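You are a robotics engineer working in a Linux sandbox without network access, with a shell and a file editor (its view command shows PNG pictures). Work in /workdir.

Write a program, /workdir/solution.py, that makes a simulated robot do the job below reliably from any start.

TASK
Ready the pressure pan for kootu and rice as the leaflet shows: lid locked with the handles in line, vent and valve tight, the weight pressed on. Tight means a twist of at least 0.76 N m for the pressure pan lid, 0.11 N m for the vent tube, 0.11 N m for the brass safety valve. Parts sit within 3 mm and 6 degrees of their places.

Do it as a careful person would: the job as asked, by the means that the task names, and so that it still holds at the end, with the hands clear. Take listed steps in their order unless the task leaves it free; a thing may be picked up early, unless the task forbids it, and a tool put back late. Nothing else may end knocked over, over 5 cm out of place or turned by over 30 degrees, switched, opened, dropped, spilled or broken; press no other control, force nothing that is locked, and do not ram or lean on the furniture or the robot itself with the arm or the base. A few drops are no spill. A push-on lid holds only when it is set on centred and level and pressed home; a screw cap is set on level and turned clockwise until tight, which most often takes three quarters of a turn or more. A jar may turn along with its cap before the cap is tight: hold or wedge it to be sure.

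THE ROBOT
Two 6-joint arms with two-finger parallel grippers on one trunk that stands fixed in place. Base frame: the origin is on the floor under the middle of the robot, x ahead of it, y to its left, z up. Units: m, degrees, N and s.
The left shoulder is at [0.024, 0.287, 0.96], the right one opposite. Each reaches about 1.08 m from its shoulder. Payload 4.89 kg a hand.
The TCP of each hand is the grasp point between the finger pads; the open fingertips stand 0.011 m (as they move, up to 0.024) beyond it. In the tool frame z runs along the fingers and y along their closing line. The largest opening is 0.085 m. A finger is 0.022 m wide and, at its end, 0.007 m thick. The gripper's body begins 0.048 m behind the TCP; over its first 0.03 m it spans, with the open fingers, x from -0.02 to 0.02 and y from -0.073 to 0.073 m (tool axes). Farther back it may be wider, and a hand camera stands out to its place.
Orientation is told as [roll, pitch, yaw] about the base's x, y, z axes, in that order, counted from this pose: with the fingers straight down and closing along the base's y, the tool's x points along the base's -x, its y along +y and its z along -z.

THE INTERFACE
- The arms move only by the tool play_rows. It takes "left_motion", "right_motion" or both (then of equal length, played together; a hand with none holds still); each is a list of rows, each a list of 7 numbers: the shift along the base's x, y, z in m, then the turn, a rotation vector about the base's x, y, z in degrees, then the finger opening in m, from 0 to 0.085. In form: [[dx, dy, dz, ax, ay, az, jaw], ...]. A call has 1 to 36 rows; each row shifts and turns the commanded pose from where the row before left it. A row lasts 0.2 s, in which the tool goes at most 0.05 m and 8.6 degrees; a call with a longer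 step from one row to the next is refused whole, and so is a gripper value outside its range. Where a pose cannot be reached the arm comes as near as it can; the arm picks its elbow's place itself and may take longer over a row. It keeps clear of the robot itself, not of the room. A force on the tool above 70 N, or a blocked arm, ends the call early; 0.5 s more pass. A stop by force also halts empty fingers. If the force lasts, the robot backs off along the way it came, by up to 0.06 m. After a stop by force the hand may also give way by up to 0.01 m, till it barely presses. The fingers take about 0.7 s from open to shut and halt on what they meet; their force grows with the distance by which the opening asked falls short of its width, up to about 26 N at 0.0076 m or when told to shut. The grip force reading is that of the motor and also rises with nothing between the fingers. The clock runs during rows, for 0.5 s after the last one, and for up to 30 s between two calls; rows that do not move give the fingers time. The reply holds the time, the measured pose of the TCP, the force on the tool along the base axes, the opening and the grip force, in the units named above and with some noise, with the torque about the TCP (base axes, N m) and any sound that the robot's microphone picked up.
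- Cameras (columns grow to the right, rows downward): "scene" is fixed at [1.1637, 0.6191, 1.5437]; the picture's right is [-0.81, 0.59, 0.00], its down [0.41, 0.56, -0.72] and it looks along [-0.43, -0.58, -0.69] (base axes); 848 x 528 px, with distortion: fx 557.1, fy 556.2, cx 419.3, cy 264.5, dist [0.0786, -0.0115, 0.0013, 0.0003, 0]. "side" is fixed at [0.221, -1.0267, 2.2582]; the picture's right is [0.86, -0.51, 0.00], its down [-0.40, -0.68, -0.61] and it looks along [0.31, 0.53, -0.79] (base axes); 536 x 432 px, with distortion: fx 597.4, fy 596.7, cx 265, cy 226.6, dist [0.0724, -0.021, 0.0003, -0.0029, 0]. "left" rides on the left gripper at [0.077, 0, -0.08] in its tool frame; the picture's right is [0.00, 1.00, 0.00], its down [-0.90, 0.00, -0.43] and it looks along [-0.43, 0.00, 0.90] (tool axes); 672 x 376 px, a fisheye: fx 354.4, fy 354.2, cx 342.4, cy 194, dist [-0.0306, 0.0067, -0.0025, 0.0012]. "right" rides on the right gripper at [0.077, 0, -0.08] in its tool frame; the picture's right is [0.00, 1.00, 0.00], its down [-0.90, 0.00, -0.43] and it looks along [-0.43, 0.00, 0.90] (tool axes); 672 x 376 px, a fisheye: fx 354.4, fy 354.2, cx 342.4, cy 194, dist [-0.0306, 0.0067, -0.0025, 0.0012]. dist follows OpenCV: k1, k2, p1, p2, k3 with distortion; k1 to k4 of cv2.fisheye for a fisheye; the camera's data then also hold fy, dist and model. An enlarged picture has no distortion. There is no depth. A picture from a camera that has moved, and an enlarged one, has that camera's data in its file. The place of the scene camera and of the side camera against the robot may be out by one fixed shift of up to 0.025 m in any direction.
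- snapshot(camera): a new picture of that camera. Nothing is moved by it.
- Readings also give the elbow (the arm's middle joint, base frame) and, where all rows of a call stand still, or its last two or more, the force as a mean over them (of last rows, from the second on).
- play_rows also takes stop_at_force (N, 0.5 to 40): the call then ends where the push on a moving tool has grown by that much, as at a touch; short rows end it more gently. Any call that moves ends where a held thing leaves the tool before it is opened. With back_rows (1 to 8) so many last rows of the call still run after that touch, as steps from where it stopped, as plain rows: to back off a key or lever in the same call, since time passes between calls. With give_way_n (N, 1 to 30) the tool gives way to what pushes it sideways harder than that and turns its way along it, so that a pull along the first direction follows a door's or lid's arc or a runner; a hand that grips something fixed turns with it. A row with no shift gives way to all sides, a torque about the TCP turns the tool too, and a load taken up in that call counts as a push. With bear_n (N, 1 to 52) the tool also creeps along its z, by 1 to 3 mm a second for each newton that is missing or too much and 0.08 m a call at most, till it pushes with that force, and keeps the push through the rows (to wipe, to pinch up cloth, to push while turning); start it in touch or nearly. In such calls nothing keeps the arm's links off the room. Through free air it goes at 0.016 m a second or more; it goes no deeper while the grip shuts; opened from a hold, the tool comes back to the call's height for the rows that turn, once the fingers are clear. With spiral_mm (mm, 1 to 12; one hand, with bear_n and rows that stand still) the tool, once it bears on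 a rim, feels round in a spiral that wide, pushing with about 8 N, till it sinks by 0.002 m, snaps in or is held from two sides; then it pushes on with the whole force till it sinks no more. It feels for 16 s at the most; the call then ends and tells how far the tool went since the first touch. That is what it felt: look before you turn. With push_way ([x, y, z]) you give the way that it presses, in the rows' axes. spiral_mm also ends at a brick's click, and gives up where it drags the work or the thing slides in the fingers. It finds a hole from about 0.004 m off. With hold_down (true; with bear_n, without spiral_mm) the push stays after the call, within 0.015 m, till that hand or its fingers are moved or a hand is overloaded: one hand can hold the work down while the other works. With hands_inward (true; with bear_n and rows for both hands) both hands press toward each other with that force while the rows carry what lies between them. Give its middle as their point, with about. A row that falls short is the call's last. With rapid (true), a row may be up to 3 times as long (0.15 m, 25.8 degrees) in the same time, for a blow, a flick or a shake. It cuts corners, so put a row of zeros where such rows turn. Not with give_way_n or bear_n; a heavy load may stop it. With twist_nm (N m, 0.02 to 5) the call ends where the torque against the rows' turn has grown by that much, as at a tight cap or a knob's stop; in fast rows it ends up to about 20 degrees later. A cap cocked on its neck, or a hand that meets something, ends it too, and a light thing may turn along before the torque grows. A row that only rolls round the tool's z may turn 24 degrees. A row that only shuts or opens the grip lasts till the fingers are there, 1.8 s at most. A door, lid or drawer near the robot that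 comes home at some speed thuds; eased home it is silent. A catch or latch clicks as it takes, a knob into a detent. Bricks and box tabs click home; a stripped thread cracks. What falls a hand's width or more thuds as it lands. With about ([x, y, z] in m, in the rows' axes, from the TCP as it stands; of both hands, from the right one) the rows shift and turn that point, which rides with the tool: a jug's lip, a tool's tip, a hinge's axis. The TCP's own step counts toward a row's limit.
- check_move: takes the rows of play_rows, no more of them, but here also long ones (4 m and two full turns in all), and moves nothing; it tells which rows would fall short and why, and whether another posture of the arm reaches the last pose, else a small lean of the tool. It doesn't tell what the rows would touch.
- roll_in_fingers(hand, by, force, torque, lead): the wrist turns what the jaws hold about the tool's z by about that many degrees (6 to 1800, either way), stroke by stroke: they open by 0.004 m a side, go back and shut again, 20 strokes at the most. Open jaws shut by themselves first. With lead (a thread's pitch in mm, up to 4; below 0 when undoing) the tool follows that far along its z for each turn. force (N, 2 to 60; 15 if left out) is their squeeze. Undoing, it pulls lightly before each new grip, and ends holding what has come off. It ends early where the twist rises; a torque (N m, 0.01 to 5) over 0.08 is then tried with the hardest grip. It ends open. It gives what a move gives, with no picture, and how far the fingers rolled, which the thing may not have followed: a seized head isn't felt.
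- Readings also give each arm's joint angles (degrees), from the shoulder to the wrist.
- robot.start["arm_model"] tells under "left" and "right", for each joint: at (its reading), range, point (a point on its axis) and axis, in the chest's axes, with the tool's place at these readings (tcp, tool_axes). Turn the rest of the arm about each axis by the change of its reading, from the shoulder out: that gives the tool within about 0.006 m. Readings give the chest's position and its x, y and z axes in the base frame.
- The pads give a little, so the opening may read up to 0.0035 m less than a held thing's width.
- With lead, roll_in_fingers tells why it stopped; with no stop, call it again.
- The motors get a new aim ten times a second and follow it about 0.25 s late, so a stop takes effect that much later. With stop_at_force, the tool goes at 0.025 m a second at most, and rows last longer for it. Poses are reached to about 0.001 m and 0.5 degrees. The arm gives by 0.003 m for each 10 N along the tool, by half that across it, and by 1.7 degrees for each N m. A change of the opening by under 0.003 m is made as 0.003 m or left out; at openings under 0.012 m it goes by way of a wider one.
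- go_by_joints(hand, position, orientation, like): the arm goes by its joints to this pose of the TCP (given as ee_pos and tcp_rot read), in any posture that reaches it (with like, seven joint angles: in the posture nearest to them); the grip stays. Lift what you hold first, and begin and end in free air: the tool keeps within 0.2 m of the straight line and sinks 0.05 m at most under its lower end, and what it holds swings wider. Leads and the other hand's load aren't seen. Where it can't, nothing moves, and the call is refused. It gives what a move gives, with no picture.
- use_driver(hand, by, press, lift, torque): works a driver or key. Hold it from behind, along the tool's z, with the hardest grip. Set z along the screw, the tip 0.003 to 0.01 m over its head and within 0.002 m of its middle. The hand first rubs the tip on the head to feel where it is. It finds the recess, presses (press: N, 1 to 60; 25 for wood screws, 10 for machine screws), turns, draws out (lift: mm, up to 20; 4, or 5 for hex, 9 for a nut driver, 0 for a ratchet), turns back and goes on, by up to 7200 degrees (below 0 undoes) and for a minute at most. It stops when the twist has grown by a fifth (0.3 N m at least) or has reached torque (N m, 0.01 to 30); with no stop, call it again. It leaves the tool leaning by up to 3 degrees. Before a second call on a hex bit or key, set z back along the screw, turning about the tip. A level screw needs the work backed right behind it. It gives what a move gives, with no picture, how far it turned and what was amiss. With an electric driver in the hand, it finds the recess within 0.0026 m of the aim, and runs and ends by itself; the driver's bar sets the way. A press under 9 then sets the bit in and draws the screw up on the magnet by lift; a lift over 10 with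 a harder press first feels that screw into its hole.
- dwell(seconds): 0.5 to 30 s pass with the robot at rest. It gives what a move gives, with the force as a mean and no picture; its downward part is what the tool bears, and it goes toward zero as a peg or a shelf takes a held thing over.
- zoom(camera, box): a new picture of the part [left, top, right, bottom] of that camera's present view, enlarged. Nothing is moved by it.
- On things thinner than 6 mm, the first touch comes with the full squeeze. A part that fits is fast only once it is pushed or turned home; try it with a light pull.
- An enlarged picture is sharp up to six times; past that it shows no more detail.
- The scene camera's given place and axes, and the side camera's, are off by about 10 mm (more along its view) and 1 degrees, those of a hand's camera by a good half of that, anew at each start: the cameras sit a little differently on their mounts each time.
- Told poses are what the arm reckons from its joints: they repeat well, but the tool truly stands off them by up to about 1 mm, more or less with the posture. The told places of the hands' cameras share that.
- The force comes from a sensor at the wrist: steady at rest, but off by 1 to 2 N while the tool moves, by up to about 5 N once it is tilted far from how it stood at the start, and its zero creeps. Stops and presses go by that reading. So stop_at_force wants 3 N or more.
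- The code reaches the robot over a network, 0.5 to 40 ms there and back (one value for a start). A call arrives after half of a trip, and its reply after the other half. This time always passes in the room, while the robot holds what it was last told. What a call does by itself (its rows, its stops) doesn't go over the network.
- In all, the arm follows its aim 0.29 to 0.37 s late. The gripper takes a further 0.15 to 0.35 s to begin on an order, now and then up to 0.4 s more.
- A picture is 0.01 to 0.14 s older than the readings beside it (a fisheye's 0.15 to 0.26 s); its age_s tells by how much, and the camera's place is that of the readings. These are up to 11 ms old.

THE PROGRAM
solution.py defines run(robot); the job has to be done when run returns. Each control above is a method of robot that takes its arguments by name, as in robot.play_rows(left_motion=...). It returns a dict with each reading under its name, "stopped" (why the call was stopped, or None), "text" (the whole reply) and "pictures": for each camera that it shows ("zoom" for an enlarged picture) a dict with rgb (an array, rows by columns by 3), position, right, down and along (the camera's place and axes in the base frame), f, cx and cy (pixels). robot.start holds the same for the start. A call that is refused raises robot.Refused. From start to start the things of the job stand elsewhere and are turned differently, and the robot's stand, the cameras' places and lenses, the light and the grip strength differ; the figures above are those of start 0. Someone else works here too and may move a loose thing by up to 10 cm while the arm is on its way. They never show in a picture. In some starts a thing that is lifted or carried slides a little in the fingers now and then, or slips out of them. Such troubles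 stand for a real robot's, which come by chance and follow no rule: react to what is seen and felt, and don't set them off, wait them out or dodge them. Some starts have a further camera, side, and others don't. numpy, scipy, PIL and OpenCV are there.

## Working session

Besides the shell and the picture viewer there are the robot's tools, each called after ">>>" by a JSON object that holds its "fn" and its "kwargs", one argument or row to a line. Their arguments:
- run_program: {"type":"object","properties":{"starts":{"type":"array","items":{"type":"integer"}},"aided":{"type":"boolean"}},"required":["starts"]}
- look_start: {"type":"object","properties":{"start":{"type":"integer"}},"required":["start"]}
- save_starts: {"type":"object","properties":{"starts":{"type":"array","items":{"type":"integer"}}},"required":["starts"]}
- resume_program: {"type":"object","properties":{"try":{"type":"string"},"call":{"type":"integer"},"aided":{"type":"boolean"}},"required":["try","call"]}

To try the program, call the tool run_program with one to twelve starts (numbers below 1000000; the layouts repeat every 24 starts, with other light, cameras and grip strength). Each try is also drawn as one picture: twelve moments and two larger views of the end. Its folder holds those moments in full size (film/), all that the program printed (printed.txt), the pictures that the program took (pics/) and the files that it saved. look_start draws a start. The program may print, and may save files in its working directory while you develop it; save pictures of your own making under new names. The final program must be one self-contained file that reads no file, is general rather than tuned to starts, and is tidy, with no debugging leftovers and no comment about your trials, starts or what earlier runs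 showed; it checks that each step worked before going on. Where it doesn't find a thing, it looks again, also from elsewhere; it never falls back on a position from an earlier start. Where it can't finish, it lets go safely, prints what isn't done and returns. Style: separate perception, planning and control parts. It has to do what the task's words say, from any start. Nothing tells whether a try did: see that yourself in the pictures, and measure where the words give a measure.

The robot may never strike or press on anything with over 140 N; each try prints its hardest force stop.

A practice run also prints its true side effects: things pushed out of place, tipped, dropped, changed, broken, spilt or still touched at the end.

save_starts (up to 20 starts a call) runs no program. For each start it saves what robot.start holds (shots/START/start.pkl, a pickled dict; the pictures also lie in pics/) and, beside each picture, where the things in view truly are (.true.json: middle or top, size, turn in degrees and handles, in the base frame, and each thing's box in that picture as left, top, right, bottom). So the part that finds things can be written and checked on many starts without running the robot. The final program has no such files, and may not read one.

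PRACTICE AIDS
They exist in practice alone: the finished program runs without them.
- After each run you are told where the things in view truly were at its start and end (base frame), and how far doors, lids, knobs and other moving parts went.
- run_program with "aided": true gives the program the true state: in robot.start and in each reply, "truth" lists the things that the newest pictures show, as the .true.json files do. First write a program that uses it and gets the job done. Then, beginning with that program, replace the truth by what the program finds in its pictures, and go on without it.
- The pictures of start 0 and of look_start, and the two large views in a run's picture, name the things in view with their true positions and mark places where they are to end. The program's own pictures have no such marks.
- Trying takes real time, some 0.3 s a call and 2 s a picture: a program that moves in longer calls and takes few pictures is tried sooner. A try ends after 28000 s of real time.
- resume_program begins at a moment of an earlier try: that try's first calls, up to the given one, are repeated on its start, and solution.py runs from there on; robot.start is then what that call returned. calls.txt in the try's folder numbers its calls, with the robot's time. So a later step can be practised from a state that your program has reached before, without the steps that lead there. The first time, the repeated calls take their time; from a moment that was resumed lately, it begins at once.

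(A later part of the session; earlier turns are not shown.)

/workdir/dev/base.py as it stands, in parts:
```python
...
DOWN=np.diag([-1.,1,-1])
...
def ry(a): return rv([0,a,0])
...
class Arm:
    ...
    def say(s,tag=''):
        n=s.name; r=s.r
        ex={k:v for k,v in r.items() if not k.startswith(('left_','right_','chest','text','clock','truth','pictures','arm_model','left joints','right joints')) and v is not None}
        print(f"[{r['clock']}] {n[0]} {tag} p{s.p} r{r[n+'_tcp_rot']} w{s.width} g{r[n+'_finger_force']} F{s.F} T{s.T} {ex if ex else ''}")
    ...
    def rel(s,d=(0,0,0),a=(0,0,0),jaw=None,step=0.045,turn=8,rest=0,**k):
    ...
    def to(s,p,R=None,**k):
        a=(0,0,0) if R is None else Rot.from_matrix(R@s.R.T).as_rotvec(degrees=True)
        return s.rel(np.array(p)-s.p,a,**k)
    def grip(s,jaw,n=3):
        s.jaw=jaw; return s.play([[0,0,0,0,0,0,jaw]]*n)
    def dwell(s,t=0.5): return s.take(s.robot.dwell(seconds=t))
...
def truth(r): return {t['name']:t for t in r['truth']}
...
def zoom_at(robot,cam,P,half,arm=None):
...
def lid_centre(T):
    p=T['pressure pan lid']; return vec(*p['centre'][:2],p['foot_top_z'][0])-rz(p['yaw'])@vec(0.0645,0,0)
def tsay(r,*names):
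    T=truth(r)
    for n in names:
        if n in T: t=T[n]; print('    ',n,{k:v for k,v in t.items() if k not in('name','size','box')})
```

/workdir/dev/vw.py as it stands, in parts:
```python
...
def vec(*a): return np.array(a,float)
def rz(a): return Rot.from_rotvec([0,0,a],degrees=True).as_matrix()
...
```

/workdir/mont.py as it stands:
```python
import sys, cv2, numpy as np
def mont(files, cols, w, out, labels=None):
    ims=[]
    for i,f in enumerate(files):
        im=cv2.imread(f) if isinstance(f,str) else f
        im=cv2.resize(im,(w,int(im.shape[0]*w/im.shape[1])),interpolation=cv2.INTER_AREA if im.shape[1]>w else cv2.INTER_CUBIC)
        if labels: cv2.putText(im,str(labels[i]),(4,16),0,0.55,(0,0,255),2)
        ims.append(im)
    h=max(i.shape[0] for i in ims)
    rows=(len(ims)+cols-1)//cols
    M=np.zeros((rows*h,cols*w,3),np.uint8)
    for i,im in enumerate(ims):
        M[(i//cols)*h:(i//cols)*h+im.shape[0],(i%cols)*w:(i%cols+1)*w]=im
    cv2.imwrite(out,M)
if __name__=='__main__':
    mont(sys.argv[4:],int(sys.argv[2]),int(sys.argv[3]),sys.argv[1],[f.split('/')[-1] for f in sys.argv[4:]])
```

View /workdir/tmp/b.png

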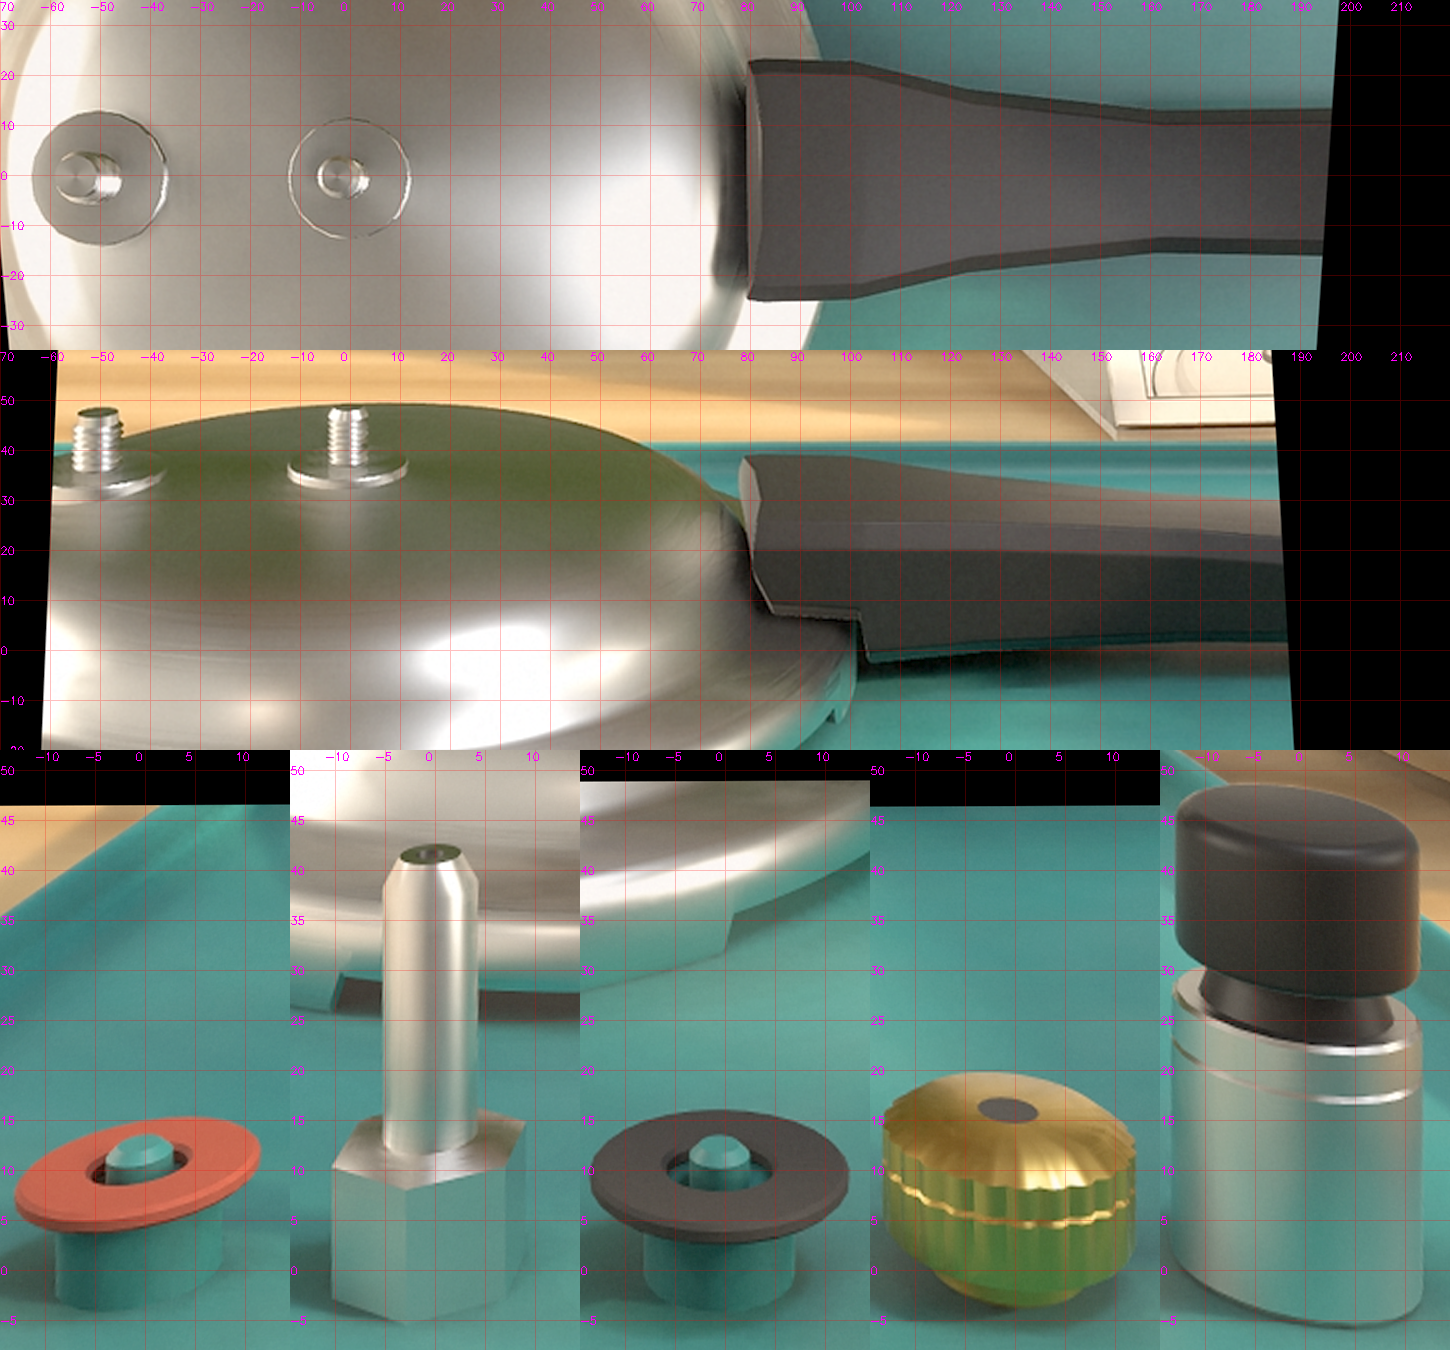

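```bash
cd /workdir
cat >> dev/base.py <<'E'
def pan_centre(T):
    p=T['pressure pan']; return vec(*p['centre'][:2],0.74)-rz(p['yaw'])@vec(0.0678,0,0)
def xy(T,n,z): return vec(*T[n]['centre'][:2],z)
E
cat > dev/x2.py <<'E'
def run(robot):
    T=truth(robot.start); L=Arm(robot,'left'); R=Arm(robot,'right')
    P=pan_centre(T); tv=xy(T,'lifting trivet',0.744)
    L.to([0.45,0.45,1.1],DOWN)
    # finger length
    R.to([0.735,-0.32,0.9],DOWN); R.grip(0.0); R.to([0.735,-0.32,0.785],DOWN); R.rel([0,0,-0.03],step=0.002,stop_at_force=4); R.say('touch tray closed'); R.dwell(); R.say()
    R.rel([0,0,0.005]); R.say('up 5'); R.rel([0,0,0.15])
    g=tv+vec(0,0.0715,0.1-0.014+0.024)
    R.to(g+vec(0,0,0.05),DOWN,jaw=0.03); R.to(g,DOWN,step=0.02,rest=3); R.say('at strip')
    zoom_at(robot,'right',g-vec(0,0,.02),0.03,R)
    R.grip(0); R.say('gripped'); tsay(R.r,'lifting trivet')
    R.rel([0,0,0.03],step=0.01,rest=3); R.say('lifted'); tsay(R.r,'lifting trivet')
    R.rel([0,0,0.11],step=0.02); 
    Rm=rz(89)@DOWN; h=P+rz(89)@vec(0,0.0715,0); 
    R.to(vec(h[0],h[1],R.p[2]),Rm,step=0.02,turn=6); R.to(vec(h[0],h[1],R.p[2]-0.015),Rm,rest=3); R.say('above'); tsay(R.r,'lifting trivet')
    robot.snapshot(camera='right')
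    R.rel([0,0,-0.13],step=0.005,stop_at_force=5); R.say('down'); tsay(R.r,'lifting trivet','pressure pan')
    zoom_at(robot,'scene',P+vec(0,0,.12),0.13)
    R.rel([0.003,0,0],jaw=0.014,rest=3); R.say('open'); R.rel([0,0,0.1],step=0.02); R.say(); tsay(R.r,'lifting trivet','pressure pan')
    T=truth(R.r); P=xy(T,'lifting trivet',0.74)
    g=xy(T,'rice pan',0.788+0.024-0.012)+vec(0,-0.065,0)
    R.to(g+vec(0,0,0.15),DOWN,jaw=0.025); R.to(g+vec(0,0,0.02),DOWN); R.to(g,DOWN,step=0.01,rest=3); R.say('at rice')
    R.grip(0); R.say('gripped'); tsay(R.r,'rice pan')
    R.rel([0,0,0.04],step=0.01,rest=3); R.say('lifted'); tsay(R.r,'rice pan')
    R.rel([0,0,0.11],step=0.02,rest=3); R.say('lifted'); tsay(R.r,'rice pan')
    robot.snapshot(camera='right')
    off=xy(truth(R.r),'rice pan',R.p[2])-R.p
    R.to(vec(P[0],P[1],R.p[2])-off,DOWN,step=0.02); R.to(vec(P[0],P[1],R.p[2]-0.01)-off,DOWN,rest=3); R.say('above'); tsay(R.r,'rice pan')
    R.rel([0,0,-0.14],step=0.005,stop_at_force=5); R.say('down'); tsay(R.r,'rice pan','lifting trivet','pressure pan')
    R.dwell(); R.say()
    zoom_at(robot,'scene',P+vec(0,0,.12),0.13); robot.snapshot(camera='right'); zoom_at(robot,'side',P+vec(0,0,.12),0.13)
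E
cat dev/base.py dev/x2.py > solution.py
```

```text
(no output)
```

>>> {"fn": "run_program", "kwargs": {
  "starts": [5],
  "aided": true
}}

```text
start 5: the program ran to its end; ended at 61 s after 35 calls; force stops 0; side effects: cooker rice is still touched; small cooker is still touched; picture: runs/005_start5/film.png
truly, at the start (base frame, m): pressure pan middle [0.751, -0.006, 0.796], turned 179.0 degrees; lifting trivet middle [0.653, -0.215, 0.794], turned -90.0 degrees; rice pan middle [0.643, -0.413, 0.766], turned -90.0 degrees; cabbage pan middle [0.826, -0.233, 0.766], turned -90.0 degrees; flat pan cover middle [0.816, -0.413, 0.755], turned -90.0 degrees; red washer middle [0.637, 0.455, 0.754], turned -90.0 degrees; black washer middle [0.637, 0.315, 0.754], turned -90.0 degrees; pressure pan lid middle [0.797, 0.316, 0.769], turned -90.0 degrees; vent tube middle [0.637, 0.385, 0.765], turned -90.0 degrees; brass safety valve middle [0.637, 0.245, 0.752], turned -90.0 degrees; small whistle weight middle [0.637, 0.175, 0.767], turned -90.0 degrees; teal tray middle [0.747, 0.315, 0.748], turned -90.0 degrees; teal tray middle [0.731, -0.313, 0.746], turned -90.0 degrees
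truly, at the end (base frame, m): pressure pan middle [0.751, -0.006, 0.796], turned 179.0 degrees; lifting trivet middle [0.818, -0.007, 0.795], turned -1.0 degrees; rice pan middle [0.819, -0.007, 0.801], turned -91.0 degrees; cabbage pan middle [0.826, -0.233, 0.766], turned -90.0 degrees; flat pan cover middle [0.816, -0.413, 0.755], turned -90.0 degrees; red washer middle [0.637, 0.455, 0.754], turned -90.0 degrees; black washer middle [0.637, 0.315, 0.754], turned -90.0 degrees; pressure pan lid middle [0.797, 0.316, 0.769], turned -90.0 degrees; vent tube middle [0.637, 0.385, 0.765], turned -90.0 degrees; brass safety valve middle [0.637, 0.245, 0.752], turned -90.0 degrees; small whistle weight middle [0.637, 0.175, 0.767], turned -90.0 degrees; leaflet middle [1.064, -0.015, 0.873], turned -86.0 degrees; teal tray middle [0.731, -0.313, 0.746], turned -90.0 degrees; teal tray middle [0.747, 0.315, 0.748], turned -90.0 degrees
.811], 'yaw': -1.0, 'tilt': 0, 'foot_top_z': [0.76, 0.861]}
     pressure pan {'centre': [0.751, -0.006, 0.796], 'yaw': 179.0, 'tilt': 0, 'foot_top_z': [0.74, 0.852]}
[34.5] r open p[ 0.7507 -0.0062  0.8706] r[0.0, 0.1, 88.9] w0.0141 g0.1 F[0.54 0.35 0.36] T[-0.1  -0.02 -0.02] 
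[36.1] r  p[ 0.7505 -0.006   0.9701] r[0.0, 0.0, 88.9] w0.0141 g0.0 F[ 0.6 -0.5  0.3] T[ 0.08  0.08 -0.01] 
     lifting trivet {'centre': [0.818, -0.007, 0.795], 'yaw': -1.0, 'tilt': 0, 'foot_top_z': [0.745, 0.845]}
     pressure pan {'centre': [0.751, -0.006, 0.796], 'yaw': 179.0, 'tilt': 0, 'foot_top_z': [0.74, 0.852]}
[42.1] r at rice p[ 0.6436 -0.4781  0.7998] r[-0.2, 0.1, -0.3] w0.025 g0.0 F[0.27 0.29 0.2 ] T[0.   0.04 0.01] 
[43.9] r gripped p[ 0.6436 -0.4782  0.7998] r[0.1, -0.2, -0.2] w0.0038 g35.6 F[-0.31  0.28  0.38] T[-0.05 -0.15  0.08] 
     rice pan {'centre': [0.644, -0.414, 0.766], 'yaw': -91.0, 'tilt': 0, 'foot_top_z': [0.744, 0.788]}
[45.9] r lifted p[ 0.6434 -0.4788  0.839 ] r[-0.2, 0.0, -0.3] w0.0038 g35.6 F[ 0.08 -0.02 -3.74] T[-0.2  -0.02 -0.02] 
     rice pan {'centre': [0.644, -0.415, 0.804], 'yaw': -91.0, 'tilt': 1, 'foot_top_z': [0.78, 0.828]}
[48.3] r lifted p[ 0.6436 -0.4788  0.9495] r[-0.2, 0.0, -0.3] w0.0038 g36.0 F[ 0.23  0.03 -3.41] T[-0.24  0.07 -0.02] 
     rice pan {'centre': [0.644, -0.415, 0.914], 'yaw': -91.0, 'tilt': 1, 'foot_top_z': [0.89, 0.938]}
[55.0] r above p[ 0.8183 -0.0711  0.9398] r[-0.1, -0.1, -0.3] w0.0038 g36.1 F[ 0.5   0.21 -3.7 ] T[-0.21  0.07 -0.01] 
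     rice pan {'centre': [0.819, -0.007, 0.904], 'yaw': -91.0, 'tilt': 1, 'foot_top_z': [0.881, 0.928]}
[60.3] r down p[ 0.8181 -0.0708  0.8363] r[-0.1, -0.1, -0.3] w0.0038 g35.6 F[ 0.   1.3 -2.3] T[-0.27  0.    0.01] {'stopped': "stopped in row 24 (right hand): the force on the tool changed by as much as was asked; the commanded pose now lies on the row's line, as far along as the tool got", 'stopped in row 24 (right hand)': "the force on the tool changed by as much as was asked; the commanded pose now lies on the row's line, as far along as the tool got"}
     rice pan {'centre': [0.819, -0.006, 0.801], 'yaw': -91.0, 'tilt': 2, 'foot_top_z': [0.777, 0.825]}
     lifting trivet {'centre': [0.818, -0.007, 0.795], 'yaw': -1.0, 'tilt': 0, 'foot_top_z': [0.745, 0.845]}
     pressure pan {'centre': [0.751, -0.006, 0.796], 'yaw': 179.0, 'tilt': 0, 'foot_top_z': [0.74, 0.852]}
[61.3] r  p[ 0.8181 -0.0709  0.8363] r[-0.1, -0.1, -0.3] w0.0038 g35.8 F[ 0.01  1.14 -2.6 ] T[-0.25  0.04  0.  ]
```

```bash
cd /workdir; cat > last.sh <<'E'
#!/bin/bash
# usage: last.sh [cols] [width]  : prints newest run's log and makes tmp/a.png of its pictures
d=$(ls -d runs/* | sort | tail -1); echo $d; cat $d/printed.txt | cut -c1-330
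f=$(ls $d/pics/*.png | grep -v '/000_'); [ -n "$f" ] && python3 mont.py tmp/a.png ${1:-4} ${2:-450} $f
E
chmod +x last.sh; ./last.sh
```

```text
runs/005_start5
[9.9] r touch tray closed p[ 0.735  -0.3204  0.7678] r[0.0, 0.0, 0.0] w0.0 g25.4 F[ 0.1 -0.5  1. ] T[0.08 0.03 0.  ] {'stopped': "stopped in row 11 (right hand): the force on the tool changed by as much as was asked; the commanded pose now lies on the row's line, as far along as the tool got", 'stopped in row 11 (right hand)': "
[11.0] r  p[ 0.735  -0.3204  0.7678] r[0.0, 0.0, 0.0] w0.0 g26.2 F[ 0.09 -0.07  0.56] T[0.02 0.05 0.01] 
[11.8] r up 5 p[ 0.7349 -0.3204  0.7732] r[0.0, 0.0, 0.0] w0.0 g22.9 F[ 0.1  0.6 -0.3] T[-0.09  0.01 -0.02] 
[16.8] r at strip p[ 0.6524 -0.1435  0.8534] r[0.0, 0.0, 0.0] w0.0301 g0.0 F[ 0.45  0.3  -0.01] T[-0.04  0.    0.01] 
[19.0] r gripped p[ 0.6524 -0.1435  0.8535] r[0.0, 0.0, 0.0] w0.0058 g37.0 F[0.2  0.26 0.16] T[ 0.01 -0.03 -0.01] 
     lifting trivet {'centre': [0.653, -0.215, 0.794], 'yaw': -90.0, 'tilt': 0, 'foot_top_z': [0.744, 0.844]}
[20.8] r lifted p[ 0.6527 -0.1438  0.8837] r[0.1, 0.0, 0.0] w0.0058 g37.0 F[ 0.34 -0.2  -1.07] T[ 0.09  0.07 -0.01] 
     lifting trivet {'centre': [0.653, -0.215, 0.824], 'yaw': -90.0, 'tilt': 0, 'foot_top_z': [0.774, 0.874]}
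[27.6] r above p[ 0.7473 -0.0058  0.9785] r[-0.2, 0.0, 88.8] w0.0058 g36.9 F[ 0.26  0.09 -0.66] T[0.02 0.06 0.01] 
     lifting trivet {'centre': [0.819, -0.006, 0.919], 'yaw': -1.0, 'tilt': 0, 'foot_top_z': [0.869, 0.969]}
[33.0] r down p[ 0.747  -0.006   0.8707] r[0.0, 0.0, 88.9] w0.0058 g37.4 F[ 0.7  0.  -0.1] T[0.01 0.07 0.  ] {'stopped': "stopped in row 24 (right hand): the force on the tool changed by as much as was asked; the commanded pose now lies on the row's line, as far along as the tool got", 'stopped in row 24 (right hand)': "the forc
     lifting trivet {'centre': [0.818, -0.006, 0.811], 'yaw': -1.0, 'tilt': 0, 'foot_top_z': [0.76, 0.861]}
     pressure pan {'centre': [0.751, -0.006, 0.796], 'yaw': 179.0, 'tilt': 0, 'foot_top_z': [0.74, 0.852]}
[34.5] r open p[ 0.7507 -0.0062  0.8706] r[0.0, 0.1, 88.9] w0.0141 g0.1 F[0.54 0.35 0.36] T[-0.1  -0.02 -0.02] 
[36.1] r  p[ 0.7505 -0.006   0.9701] r[0.0, 0.0, 88.9] w0.0141 g0.0 F[ 0.6 -0.5  0.3] T[ 0.08  0.08 -0.01] 
     lifting trivet {'centre': [0.818, -0.007, 0.795], 'yaw': -1.0, 'tilt': 0, 'foot_top_z': [0.745, 0.845]}
     pressure pan {'centre': [0.751, -0.006, 0.796], 'yaw': 179.0, 'tilt': 0, 'foot_top_z': [0.74, 0.852]}
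[42.1] r at rice p[ 0.6436 -0.4781  0.7998] r[-0.2, 0.1, -0.3] w0.025 g0.0 F[0.27 0.29 0.2 ] T[0.   0.04 0.01] 
[43.9] r gripped p[ 0.6436 -0.4782  0.7998] r[0.1, -0.2, -0.2] w0.0038 g35.6 F[-0.31  0.28  0.38] T[-0.05 -0.15  0.08] 
     rice pan {'centre': [0.644, -0.414, 0.766], 'yaw': -91.0, 'tilt': 0, 'foot_top_z': [0.744, 0.788]}
[45.9] r lifted p[ 0.6434 -0.4788  0.839 ] r[-0.2, 0.0, -0.3] w0.0038 g35.6 F[ 0.08 -0.02 -3.74] T[-0.2  -0.02 -0.02] 
     rice pan {'centre': [0.644, -0.415, 0.804], 'yaw': -91.0, 'tilt': 1, 'foot_top_z': [0.78, 0.828]}
[48.3] r lifted p[ 0.6436 -0.4788  0.9495] r[-0.2, 0.0, -0.3] w0.0038 g36.0 F[ 0.23  0.03 -3.41] T[-0.24  0.07 -0.02] 
     rice pan {'centre': [0.644, -0.415, 0.914], 'yaw': -91.0, 'tilt': 1, 'foot_top_z': [0.89, 0.938]}
[55.0] r above p[ 0.8183 -0.0711  0.9398] r[-0.1, -0.1, -0.3] w0.0038 g36.1 F[ 0.5   0.21 -3.7 ] T[-0.21  0.07 -0.01] 
     rice pan {'centre': [0.819, -0.007, 0.904], 'yaw': -91.0, 'tilt': 1, 'foot_top_z': [0.881, 0.928]}
[60.3] r down p[ 0.8181 -0.0708  0.8363] r[-0.1, -0.1, -0.3] w0.0038 g35.6 F[ 0.   1.3 -2.3] T[-0.27  0.    0.01] {'stopped': "stopped in row 24 (right hand): the force on the tool changed by as much as was asked; the commanded pose now lies on the row's line, as far along as the tool got", 'stopped in row 24 (right hand)': "the
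     rice pan {'centre': [0.819, -0.006, 0.801], 'yaw': -91.0, 'tilt': 2, 'foot_top_z': [0.777, 0.825]}
     lifting trivet {'centre': [0.818, -0.007, 0.795], 'yaw': -1.0, 'tilt': 0, 'foot_top_z': [0.745, 0.845]}
     pressure pan {'centre': [0.751, -0.006, 0.796], 'yaw': 179.0, 'tilt': 0, 'foot_top_z': [0.74, 0.852]}
[61.3] r  p[ 0.8181 -0.0709  0.8363] r[-0.1, -0.1, -0.3] w0.0038 g35.8 F[ 0.01  1.14 -2.6 ] T[-0.25  0.04  0.  ] 
```

View /workdir/tmp/a.png

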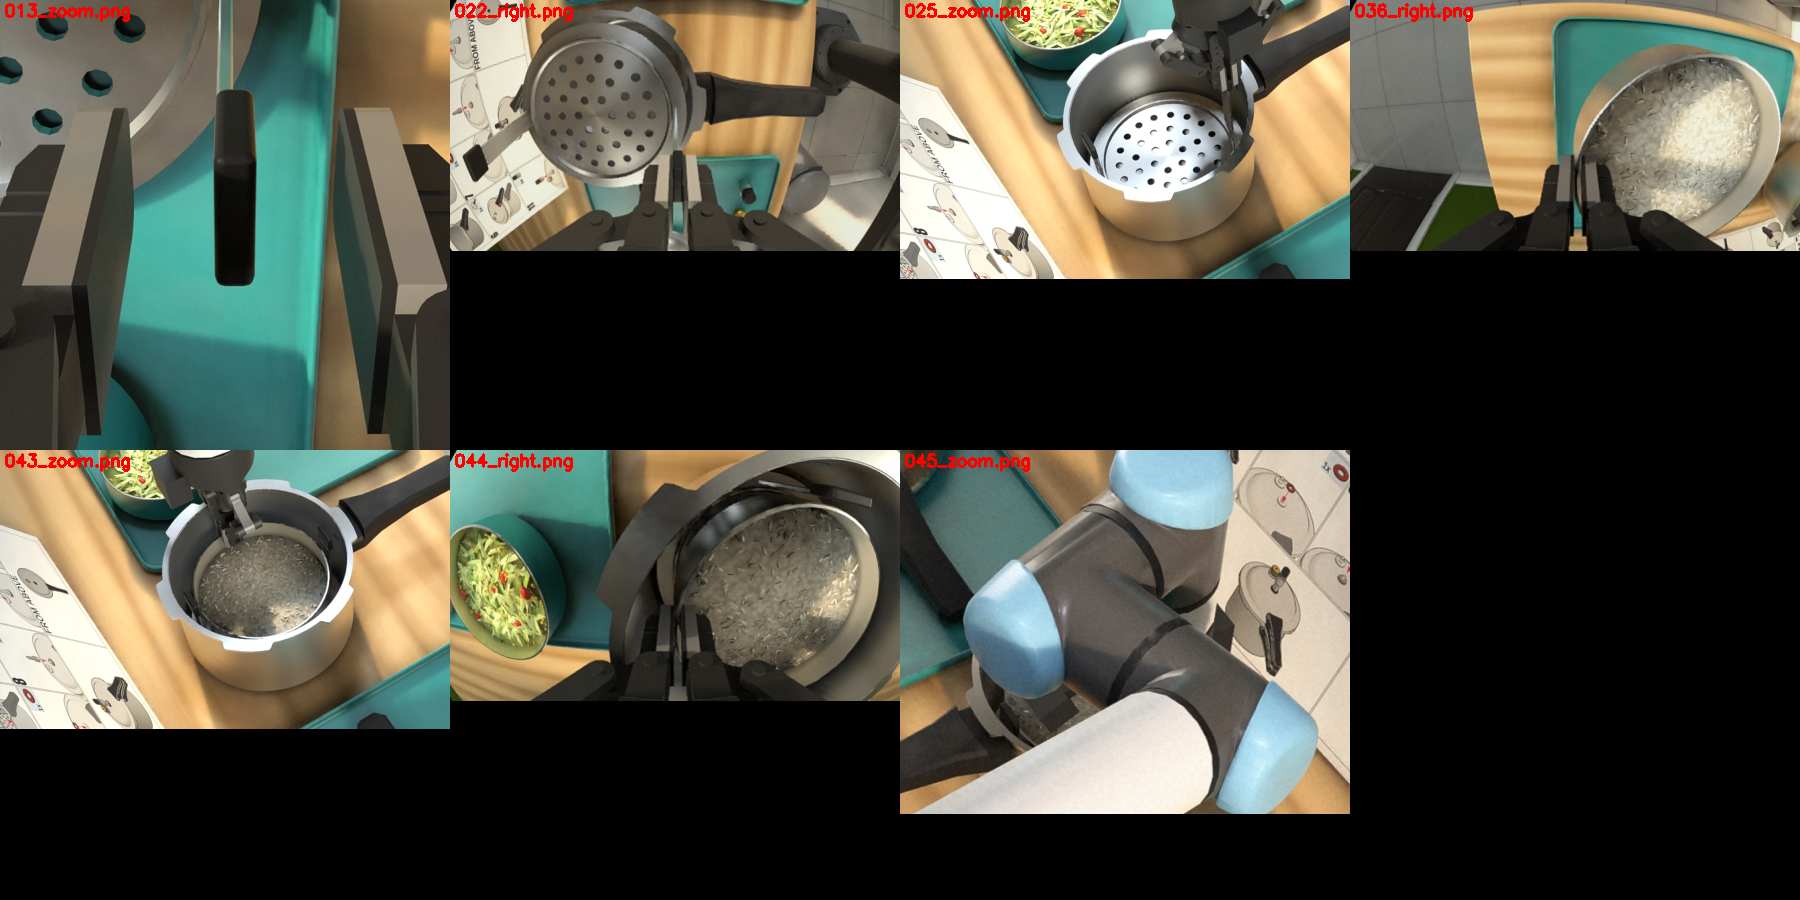

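```bash
cd /workdir; python3 - <<'E'
s=open('dev/base.py').read()
s=s.replace("""ex={k:v for k,v in r.items() if not k.startswith(('left_',""","""ex={k[:60]:str(v)[:(40 if 'as was asked' in str(v) else 250)] for k,v in r.items() if not k.startswith(('stopped in','left_',""")
s=s.replace("""print('    ',n,{k:v for k,v in t.items() if k not in('name','size','box')})""","""print('    ',n,*[v for k,v in t.items() if k not in('name','size','box')])""")
open('dev/base.py','w').write(s)
E
cat > dev/x3.py <<'E'
def run(robot):
    T=truth(robot.start); L=Arm(robot,'left'); R=Arm(robot,'right')
    P=pan_centre(T); tv=xy(T,'lifting trivet',0.744); LC=lid_centre(T)
    L.to([0.45,0.45,1.1],DOWN)
    R.to(P+vec(0,-0.07,0.2),DOWN,jaw=0); 
    for g in (0.008,0.010,0.012,0.014,0.016,0.02,0.024,0.028,0.032,0.036,0.042):
        R.to(P+vec(0,-0.084+g,0.14),DOWN); R.to(P+vec(0,-0.084+g,0.138),DOWN); R.rel([0,0,-0.07],step=0.003,stop_at_force=4); print(g,'gap %.4f depth %.4f'%(R.p[1]-P[1]+0.084,0.852-R.p[2]+0.0238))
    R.to(P+vec(0,-0.05,0.2),DOWN); tsay(R.r,'pressure pan')
    Rm=rz(-90)@DOWN; g=tv+vec(0,0.0715-0.007,0.1-0.014+0.0235)
    R.to(g+vec(0,0,0.08),Rm,jaw=0.04); R.to(g,Rm,step=0.02,rest=3)
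    R.grip(0); R.say('gripped')
    R.rel([0,0,0.14],step=0.02,rest=3); R.say('lifted'); tsay(R.r,'lifting trivet')
    Rm=rz(-1)@DOWN; h=P+rz(89)@vec(0,0.0645,0); 
    R.to(vec(h[0],h[1],R.p[2]),Rm,step=0.02,turn=6); R.to(vec(h[0],h[1],R.p[2]-0.015),Rm,rest=3); tsay(R.r,'lifting trivet')
    R.rel([0,0,-0.13],step=0.005,stop_at_force=5); R.say('down'); tsay(R.r,'lifting trivet')
    R.grip(0.031); R.rel([0,0,0.1],step=0.02); tsay(R.r,'lifting trivet','pressure pan')
    Rm=rz(-1)@ry(-90)@DOWN; g=P+rz(179)@vec(0.232,0,0.093)
    R.to([0.5,-0.1,1.0],rz(-1)@ry(-45)@DOWN); R.to(g+vec(-0.06,0,0.05),Rm,jaw=0.06); R.say('pre')
    zoom_at(robot,'right',g,0.05,R); zoom_at(robot,'scene',g,0.25); zoom_at(robot,'scene',g+vec(0.05,0,0),0.08)
    Rm=rz(90)@DOWN; g=LC+vec(0,-0.094,0.017+0.0215)
    L.to(g+vec(0,0,0.1),Rm,jaw=0.07); L.to(g+vec(0,0,0.01),Rm); L.grip(0.053); L.rel([0,0,-0.02],step=0.002,stop_at_force=4); L.say('touch')
    L.rel([0,0,0.0015]); L.grip(0); L.say('grip'); tsay(L.r,'pressure pan lid')
    L.rel([0,0,0.04],step=0.01,rest=3); L.say('lift'); tsay(L.r,'pressure pan lid')
    L.dwell(10); tsay(L.r,'pressure pan lid'); robot.snapshot(camera='left')
E
cat dev/base.py dev/x3.py > solution.py; sed -i 's/cat $d\/printed.txt | cut -c1-330/[ -n "$3" ] \&\& head -$3 $d\/printed.txt | cut -c1-330/' last.sh
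```

```text
(no output)
```

>>> {"fn": "run_program", "kwargs": {
  "starts": [5],
  "aided": true
}}

```text
start 5: the program ran to its end; ended at 117 s after 59 calls; force stops 0; side effects: small lid is still touched; picture: runs/006_start5/film.png
truly, at the start (base frame, m): pressure pan middle [0.751, -0.006, 0.796], turned 179.0 degrees; lifting trivet middle [0.653, -0.215, 0.794], turned -90.0 degrees; rice pan middle [0.643, -0.413, 0.766], turned -90.0 degrees; cabbage pan middle [0.826, -0.233, 0.766], turned -90.0 degrees; flat pan cover middle [0.816, -0.413, 0.755], turned -90.0 degrees; red washer middle [0.637, 0.455, 0.754], turned -90.0 degrees; black washer middle [0.637, 0.315, 0.754], turned -90.0 degrees; pressure pan lid middle [0.797, 0.316, 0.769], turned -90.0 degrees; vent tube middle [0.637, 0.385, 0.765], turned -90.0 degrees; brass safety valve middle [0.637, 0.245, 0.752], turned -90.0 degrees; small whistle weight middle [0.637, 0.175, 0.767], turned -90.0 degrees; teal tray middle [0.747, 0.315, 0.748], turned -90.0 degrees; teal tray middle [0.731, -0.313, 0.746], turned -90.0 degrees
truly, at the end (base frame, m): pressure pan middle [0.751, -0.007, 0.796], turned 180.0 degrees; lifting trivet middle [0.82, -0.006, 0.795], turned -1.0 degrees; rice pan middle [0.643, -0.413, 0.766], turned -90.0 degrees; cabbage pan middle [0.826, -0.233, 0.766], turned -90.0 degrees; flat pan cover middle [0.816, -0.413, 0.755], turned -90.0 degrees; red washer middle [0.637, 0.455, 0.754], turned -90.0 degrees; black washer middle [0.637, 0.315, 0.754], turned -90.0 degrees; pressure pan lid middle [0.798, 0.316, 0.805], turned -90.0 degrees; vent tube middle [0.637, 0.385, 0.765], turned -90.0 degrees; brass safety valve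 middle [0.637, 0.245, 0.752], turned -90.0 degrees; small whistle weight middle [0.637, 0.175, 0.767], turned -90.0 degrees; teal tray middle [0.747, 0.315, 0.748], turned -90.0 degrees; leaflet middle [1.064, -0.015, 0.873], turned -86.0 degrees; teal tray middle [0.731, -0.313, 0.746], turned -90.0 degrees
0.008 gap 0.0089 depth 0.0056
0.01 gap 0.0098 depth 0.0058
0.012 gap 0.0124 depth 0.0077
0.014 gap 0.0145 depth 0.0380
0.016 gap 0.0166 depth 0.0393
0.02 gap 0.0209 depth 0.0415
0.024 gap 0.0245 depth 0.0436
0.028 gap 0.0278 depth 0.0445
0.032 gap 0.0330 depth 0.0498
0.036 gap 0.0369 depth 0.0545
0.042 gap 0.0422 depth 0.0618
     pressure pan [0.751, -0.007, 0.796] 180.0 0 [0.74, 0.852]
[71.4] r gripped p[ 0.6534 -0.1502  0.8546] r[-0.1, -0.2, -90.1] w0.0221 g38.7 F[0.19 0.18 0.58] T[-0.12  0.16 -0.02] 
[74.2] r lifted p[ 0.6528 -0.1502  0.994 ] r[-0.1, -0.1, -90.1] w0.0221 g39.1 F[ 0.27  0.11 -0.91] T[ 0.03  0.04 -0.02] 
     lifting trivet [0.652, -0.215, 0.934] -90.0 0 [0.883, 0.984]
     lifting trivet [0.819, -0.007, 0.918] -1.0 0 [0.868, 0.969]
[85.1] r down p[ 0.7549 -0.0056  0.8554] r[-0.2, -0.1, -1.0] w0.0221 g39.1 F[ 0.4  0.6 -0.1] T[-0.04 -0.12 -0.01] {'stopped': 'stopped in row 26 (right hand): the forc'}
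     lifting trivet [0.82, -0.006, 0.795] -1.0 0 [0.745, 0.845]
     lifting trivet [0.82, -0.006, 0.795] -1.0 0 [0.745, 0.845]
     pressure pan [0.751, -0.007, 0.796] 180.0 0 [0.74, 0.852]
[92.3] r pre p[ 0.5272 -0.0023  0.8828] r[-86.8, -89.8, 85.9] w0.0602 g0.0 F[-1.1  0.6  0.7] T[-0.07  0.1   0.06] 
[102.2] l touch p[0.7977 0.2849 0.7793] r[-0.1, -0.2, 90.0] w0.0531 g0.1 F[-0.2  0.2  0.3] T[-0.05 -0.03  0.01] {'stopped': 'stopped in row 9 (left hand): the force '}
[104.6] l grip p[0.7975 0.285  0.7806] r[-0.2, -0.2, 90.0] w0.0496 g38.5 F[-0.2  -0.13  0.82] T[0.04 0.55 0.  ] 
     pressure pan lid [0.798, 0.316, 0.769] -90.0 0 [0.744, 0.794]
[106.9] l lift p[0.7972 0.2847 0.8201] r[-0.1, -0.2, 90.0] w0.0496 g37.9 F[-0.13  0.5  -4.36] T[-0.38  0.    0.01] 
     pressure pan lid [0.798, 0.316, 0.805] -90.0 9 [0.755, 0.855]
     pressure pan lid [0.798, 0.316, 0.805] -90.0 9 [0.755, 0.855]
```

```bash
cd /workdir; ./last.sh
```

```text
runs/006_start5
```

View /workdir/tmp/a.png

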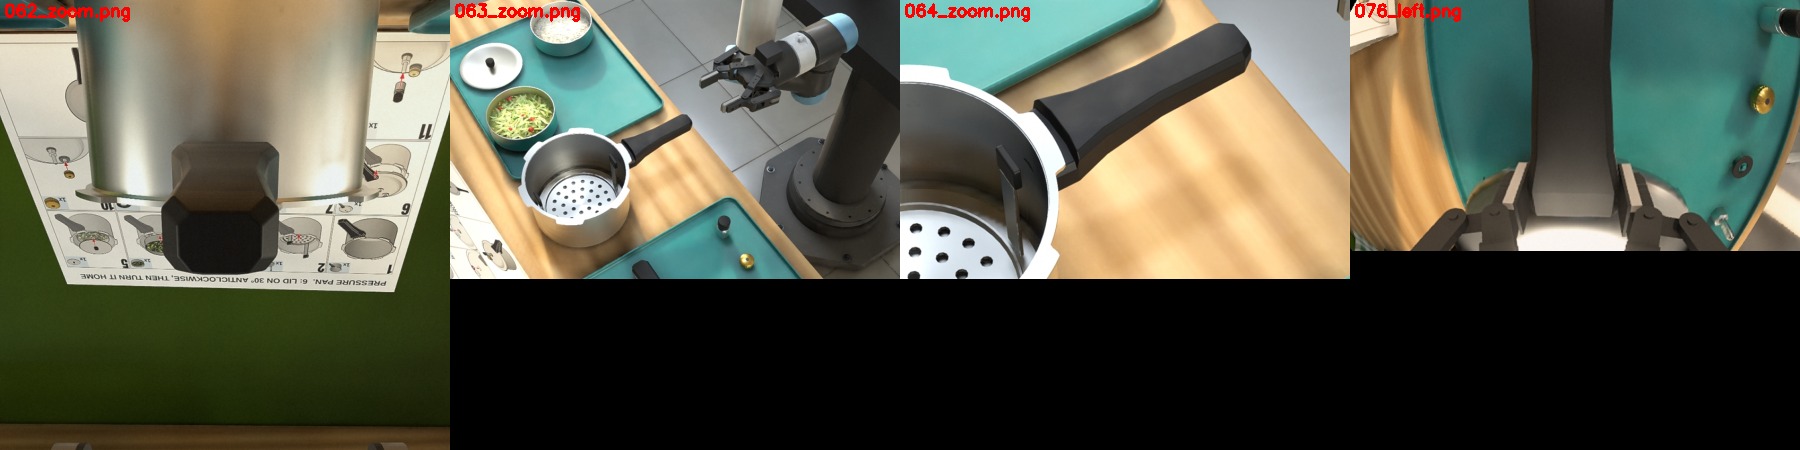

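```bash
cd /workdir
cat > dev/x4.py <<'E'
def run(robot):
    T=truth(robot.start); L=Arm(robot,'left'); R=Arm(robot,'right')
    P=pan_centre(T); LC=lid_centre(T); N='pressure pan lid'
    R.to([0.45,-0.45,1.1],DOWN)
    g=LC+vec(0,0.0255,0.0375+0.0205)
    L.to(g+vec(0,0,0.1),DOWN,jaw=0.075); L.to(g+vec(0,0,0.02),DOWN); L.grip(0.066); L.rel([0,0,-0.03],step=0.002,stop_at_force=4); L.say('touch')
    L.rel([0,0,0.002]); L.grip(0); L.say('grip'); tsay(L.r,N)
    L.rel([0,0,0.14],step=0.02,rest=3); L.say('lift'); tsay(L.r,N); robot.snapshot(camera='left')
    Rm=rz(209+90)@DOWN; h=P-rz(209)@vec(0.0255,0,0)
    L.to(vec(h[0],h[1],L.p[2]),Rm,step=0.02,turn=6); L.to(vec(h[0],h[1],L.p[2]-0.015),Rm,rest=3); tsay(L.r,N); print(lid_centre(truth(L.r)),P)
    L.rel([0,0,-0.04],step=0.002,stop_at_force=8); L.say('down'); tsay(L.r,N); robot.snapshot(camera='left')
    L.rel([0,0,-0.003],rest=3); L.say('press'); tsay(L.r,N)
    zoom_at(robot,'scene',P+vec(-.05,0,.12),0.13)
    for k,a in enumerate([5,5,5,5,3,3,2,2,2,2,2,2]):
        ab=P-L.p; ab[2]=0
        L.rel([0,0,0],[0,0,-a],turn=2,rest=3,about=list(ab),bear_n=20)
        T=truth(L.r); print(L.r['left_tcp_rot'][2],L.p[2],L.F,'tq %.2f'%(L.T+np.cross(L.p-P,L.F))[2],L.width,T[N]['yaw'],T[N]['foot_top_z'],T['pressure pan']['yaw'],L.r['stopped'],[k for k in L.r if 'ound' in k or 'hear' in k])
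    L.say(); tsay(L.r,N)
    L.grip(0.075); L.rel([0,0,0.05]);  tsay(L.r,N,'pressure pan')
    zoom_at(robot,'scene',P+vec(-.05,0,.12),0.13)
E
cat dev/base.py dev/x4.py > solution.py
```

```text
(no output)
```

>>> {"fn": "run_program", "kwargs": {
  "starts": [5],
  "aided": true
}}

```text
start 5: the program ran to its end; ended at 49 s after 30 calls; force stops 0; side effects: none; picture: runs/007_start5/film.png
truly, at the start (base frame, m): pressure pan middle [0.751, -0.006, 0.796], turned 179.0 degrees; lifting trivet middle [0.653, -0.215, 0.794], turned -90.0 degrees; rice pan middle [0.643, -0.413, 0.766], turned -90.0 degrees; cabbage pan middle [0.826, -0.233, 0.766], turned -90.0 degrees; flat pan cover middle [0.816, -0.413, 0.755], turned -90.0 degrees; red washer middle [0.637, 0.455, 0.754], turned -90.0 degrees; black washer middle [0.637, 0.315, 0.754], turned -90.0 degrees; pressure pan lid middle [0.797, 0.316, 0.769], turned -90.0 degrees; vent tube middle [0.637, 0.385, 0.765], turned -90.0 degrees; brass safety valve middle [0.637, 0.245, 0.752], turned -90.0 degrees; small whistle weight middle [0.637, 0.175, 0.767], turned -90.0 degrees; teal tray middle [0.747, 0.315, 0.748], turned -90.0 degrees; teal tray middle [0.731, -0.313, 0.746], turned -90.0 degrees
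truly, at the end (base frame, m): pressure pan middle [0.773, -0.01, 0.796], turned 179.0 degrees; lifting trivet middle [0.653, -0.215, 0.794], turned -90.0 degrees; rice pan middle [0.643, -0.413, 0.766], turned -90.0 degrees; cabbage pan middle [0.826, -0.233, 0.766], turned -90.0 degrees; flat pan cover middle [0.816, -0.413, 0.755], turned -90.0 degrees; red washer middle [0.637, 0.455, 0.754], turned -90.0 degrees; black washer middle [0.637, 0.315, 0.754], turned -90.0 degrees; pressure pan lid middle [0.775, -0.017, 0.87], turned -174.0 degrees; vent tube middle [0.637, 0.385, 0.765], turned -90.0 degrees; brass safety valve middle [0.637, 0.245, 0.752], turned -90.0 degrees; small whistle weight middle [0.637, 0.175, 0.767], turned -90.0 degrees; leaflet middle [1.064, -0.015, 0.873], turned -86.0 degrees; teal tray middle [0.731, -0.313, 0.746], turned -90.0 degrees; teal tray middle [0.747, 0.315, 0.748], turned -90.0 degrees
1 0.02 0.  ] {'stopped': 'stopped in row 14 (left hand): the force'}
[11.6] l grip p[0.797  0.4065 0.802 ] r[-0.1, 0.0, 0.0] w0.0582 g38.1 F[ 0.11 -0.17  0.91] T[0.38 0.   0.2 ] 
     pressure pan lid [0.797, 0.317, 0.769] -90.0 0 [0.744, 0.794]
[14.4] l lift p[0.7966 0.4071 0.9411] r[0.0, -0.1, 0.0] w0.0582 g38.3 F[-0.21 -0.12 -4.56] T[ 0.32 -0.07 -0.01] 
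     pressure pan lid [0.797, 0.318, 0.908] -90.0 0 [0.883, 0.933]
     pressure pan lid [0.762, -0.037, 0.893] -151.0 0 [0.867, 0.919]
[ 0.8184 -0.0057  0.867 ] [ 0.8188 -0.0072  0.74  ]
[24.2] l down p[0.8416 0.0057 0.9038] r[-0.1, 0.1, -61.2] w0.0582 g38.8 F[-1.9  0.2 -0.4] T[ 0.15  0.09 -0.12] {'stopped': 'stopped in row 15 (left hand): the force'}
     pressure pan lid [0.763, -0.037, 0.87] -151.0 0 [0.845, 0.895]
[25.7] l press p[0.8415 0.0058 0.9038] r[-0.1, 0.0, -61.1] w0.0582 g38.5 F[4.21 0.06 1.96] T[ 0.11  0.03 -0.01] 
     pressure pan lid [0.763, -0.037, 0.87] -151.0 0 [0.845, 0.895]
-66.0 0.9035 [ 0.66  1.78 16.09] tq 0.16 0.0582 -156.0 [0.845, 0.895] 179.0 None []
-70.7 0.9034 [ 0.15  1.85 15.42] tq 0.29 0.0582 -161.0 [0.845, 0.895] 179.0 None []
-75.5 0.9034 [ 1.31  1.46 15.09] tq 0.37 0.0582 -165.0 [0.845, 0.895] 179.0 None []
-80.3 0.9028 [ 1.83  1.68 16.28] tq 0.49 0.0582 -170.0 [0.845, 0.895] 179.0 None []
-83.1 0.9028 [ 1.73  0.99 15.93] tq 0.55 0.0582 -173.0 [0.845, 0.895] 179.0 None []
-86.2 0.9027 [ 2.54  0.34 15.17] tq 0.53 0.0582 -175.0 [0.845, 0.895] 179.0 None []
-88.4 0.9029 [ 1.15 -0.13 15.61] tq 0.49 0.0582 -175.0 [0.845, 0.895] 179.0 None []
-90.3 0.9029 [ 1.45 -0.36 15.67] tq 0.48 0.0582 -175.0 [0.845, 0.895] 179.0 None []
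-92.4 0.9028 [ 1.42 -0.07 16.6 ] tq 0.36 0.0579 -175.0 [0.845, 0.895] 179.0 None []
-94.7 0.9029 [ 1.01 -0.1  16.31] tq 0.27 0.0576 -175.0 [0.845, 0.895] 179.0 None []
-96.9 0.9031 [-0.12 -1.27 15.49] tq 0.21 0.0573 -175.0 [0.845, 0.895] 179.0 None []
-100.1 0.9083 [-1.84 -2.03 17.22] tq -0.08 0.007 -174.0 [0.845, 0.895] 179.0 stopped in row 4 (left hand): the held thing left the tool; the commanded pose is now the measured one []
[44.9] l  p[ 0.839  -0.0121  0.9083] r[-1.2, -0.4, -100.1] w0.007 g38.0 F[-1.84 -2.03 17.22] T[ 0.03  0.14 -0.03] {'stopped': 'stopped in row 4 (left hand): the held thing left the tool; the commanded pose is now the measured one'}
     pressure pan lid [0.775, -0.017, 0.87] -174.0 0 [0.845, 0.895]
     pressure pan lid [0.775, -0.017, 0.87] -174.0 0 [0.845, 0.895]
     pressure pan [0.773, -0.01, 0.796] 179.0 0 [0.74, 0.852]
```

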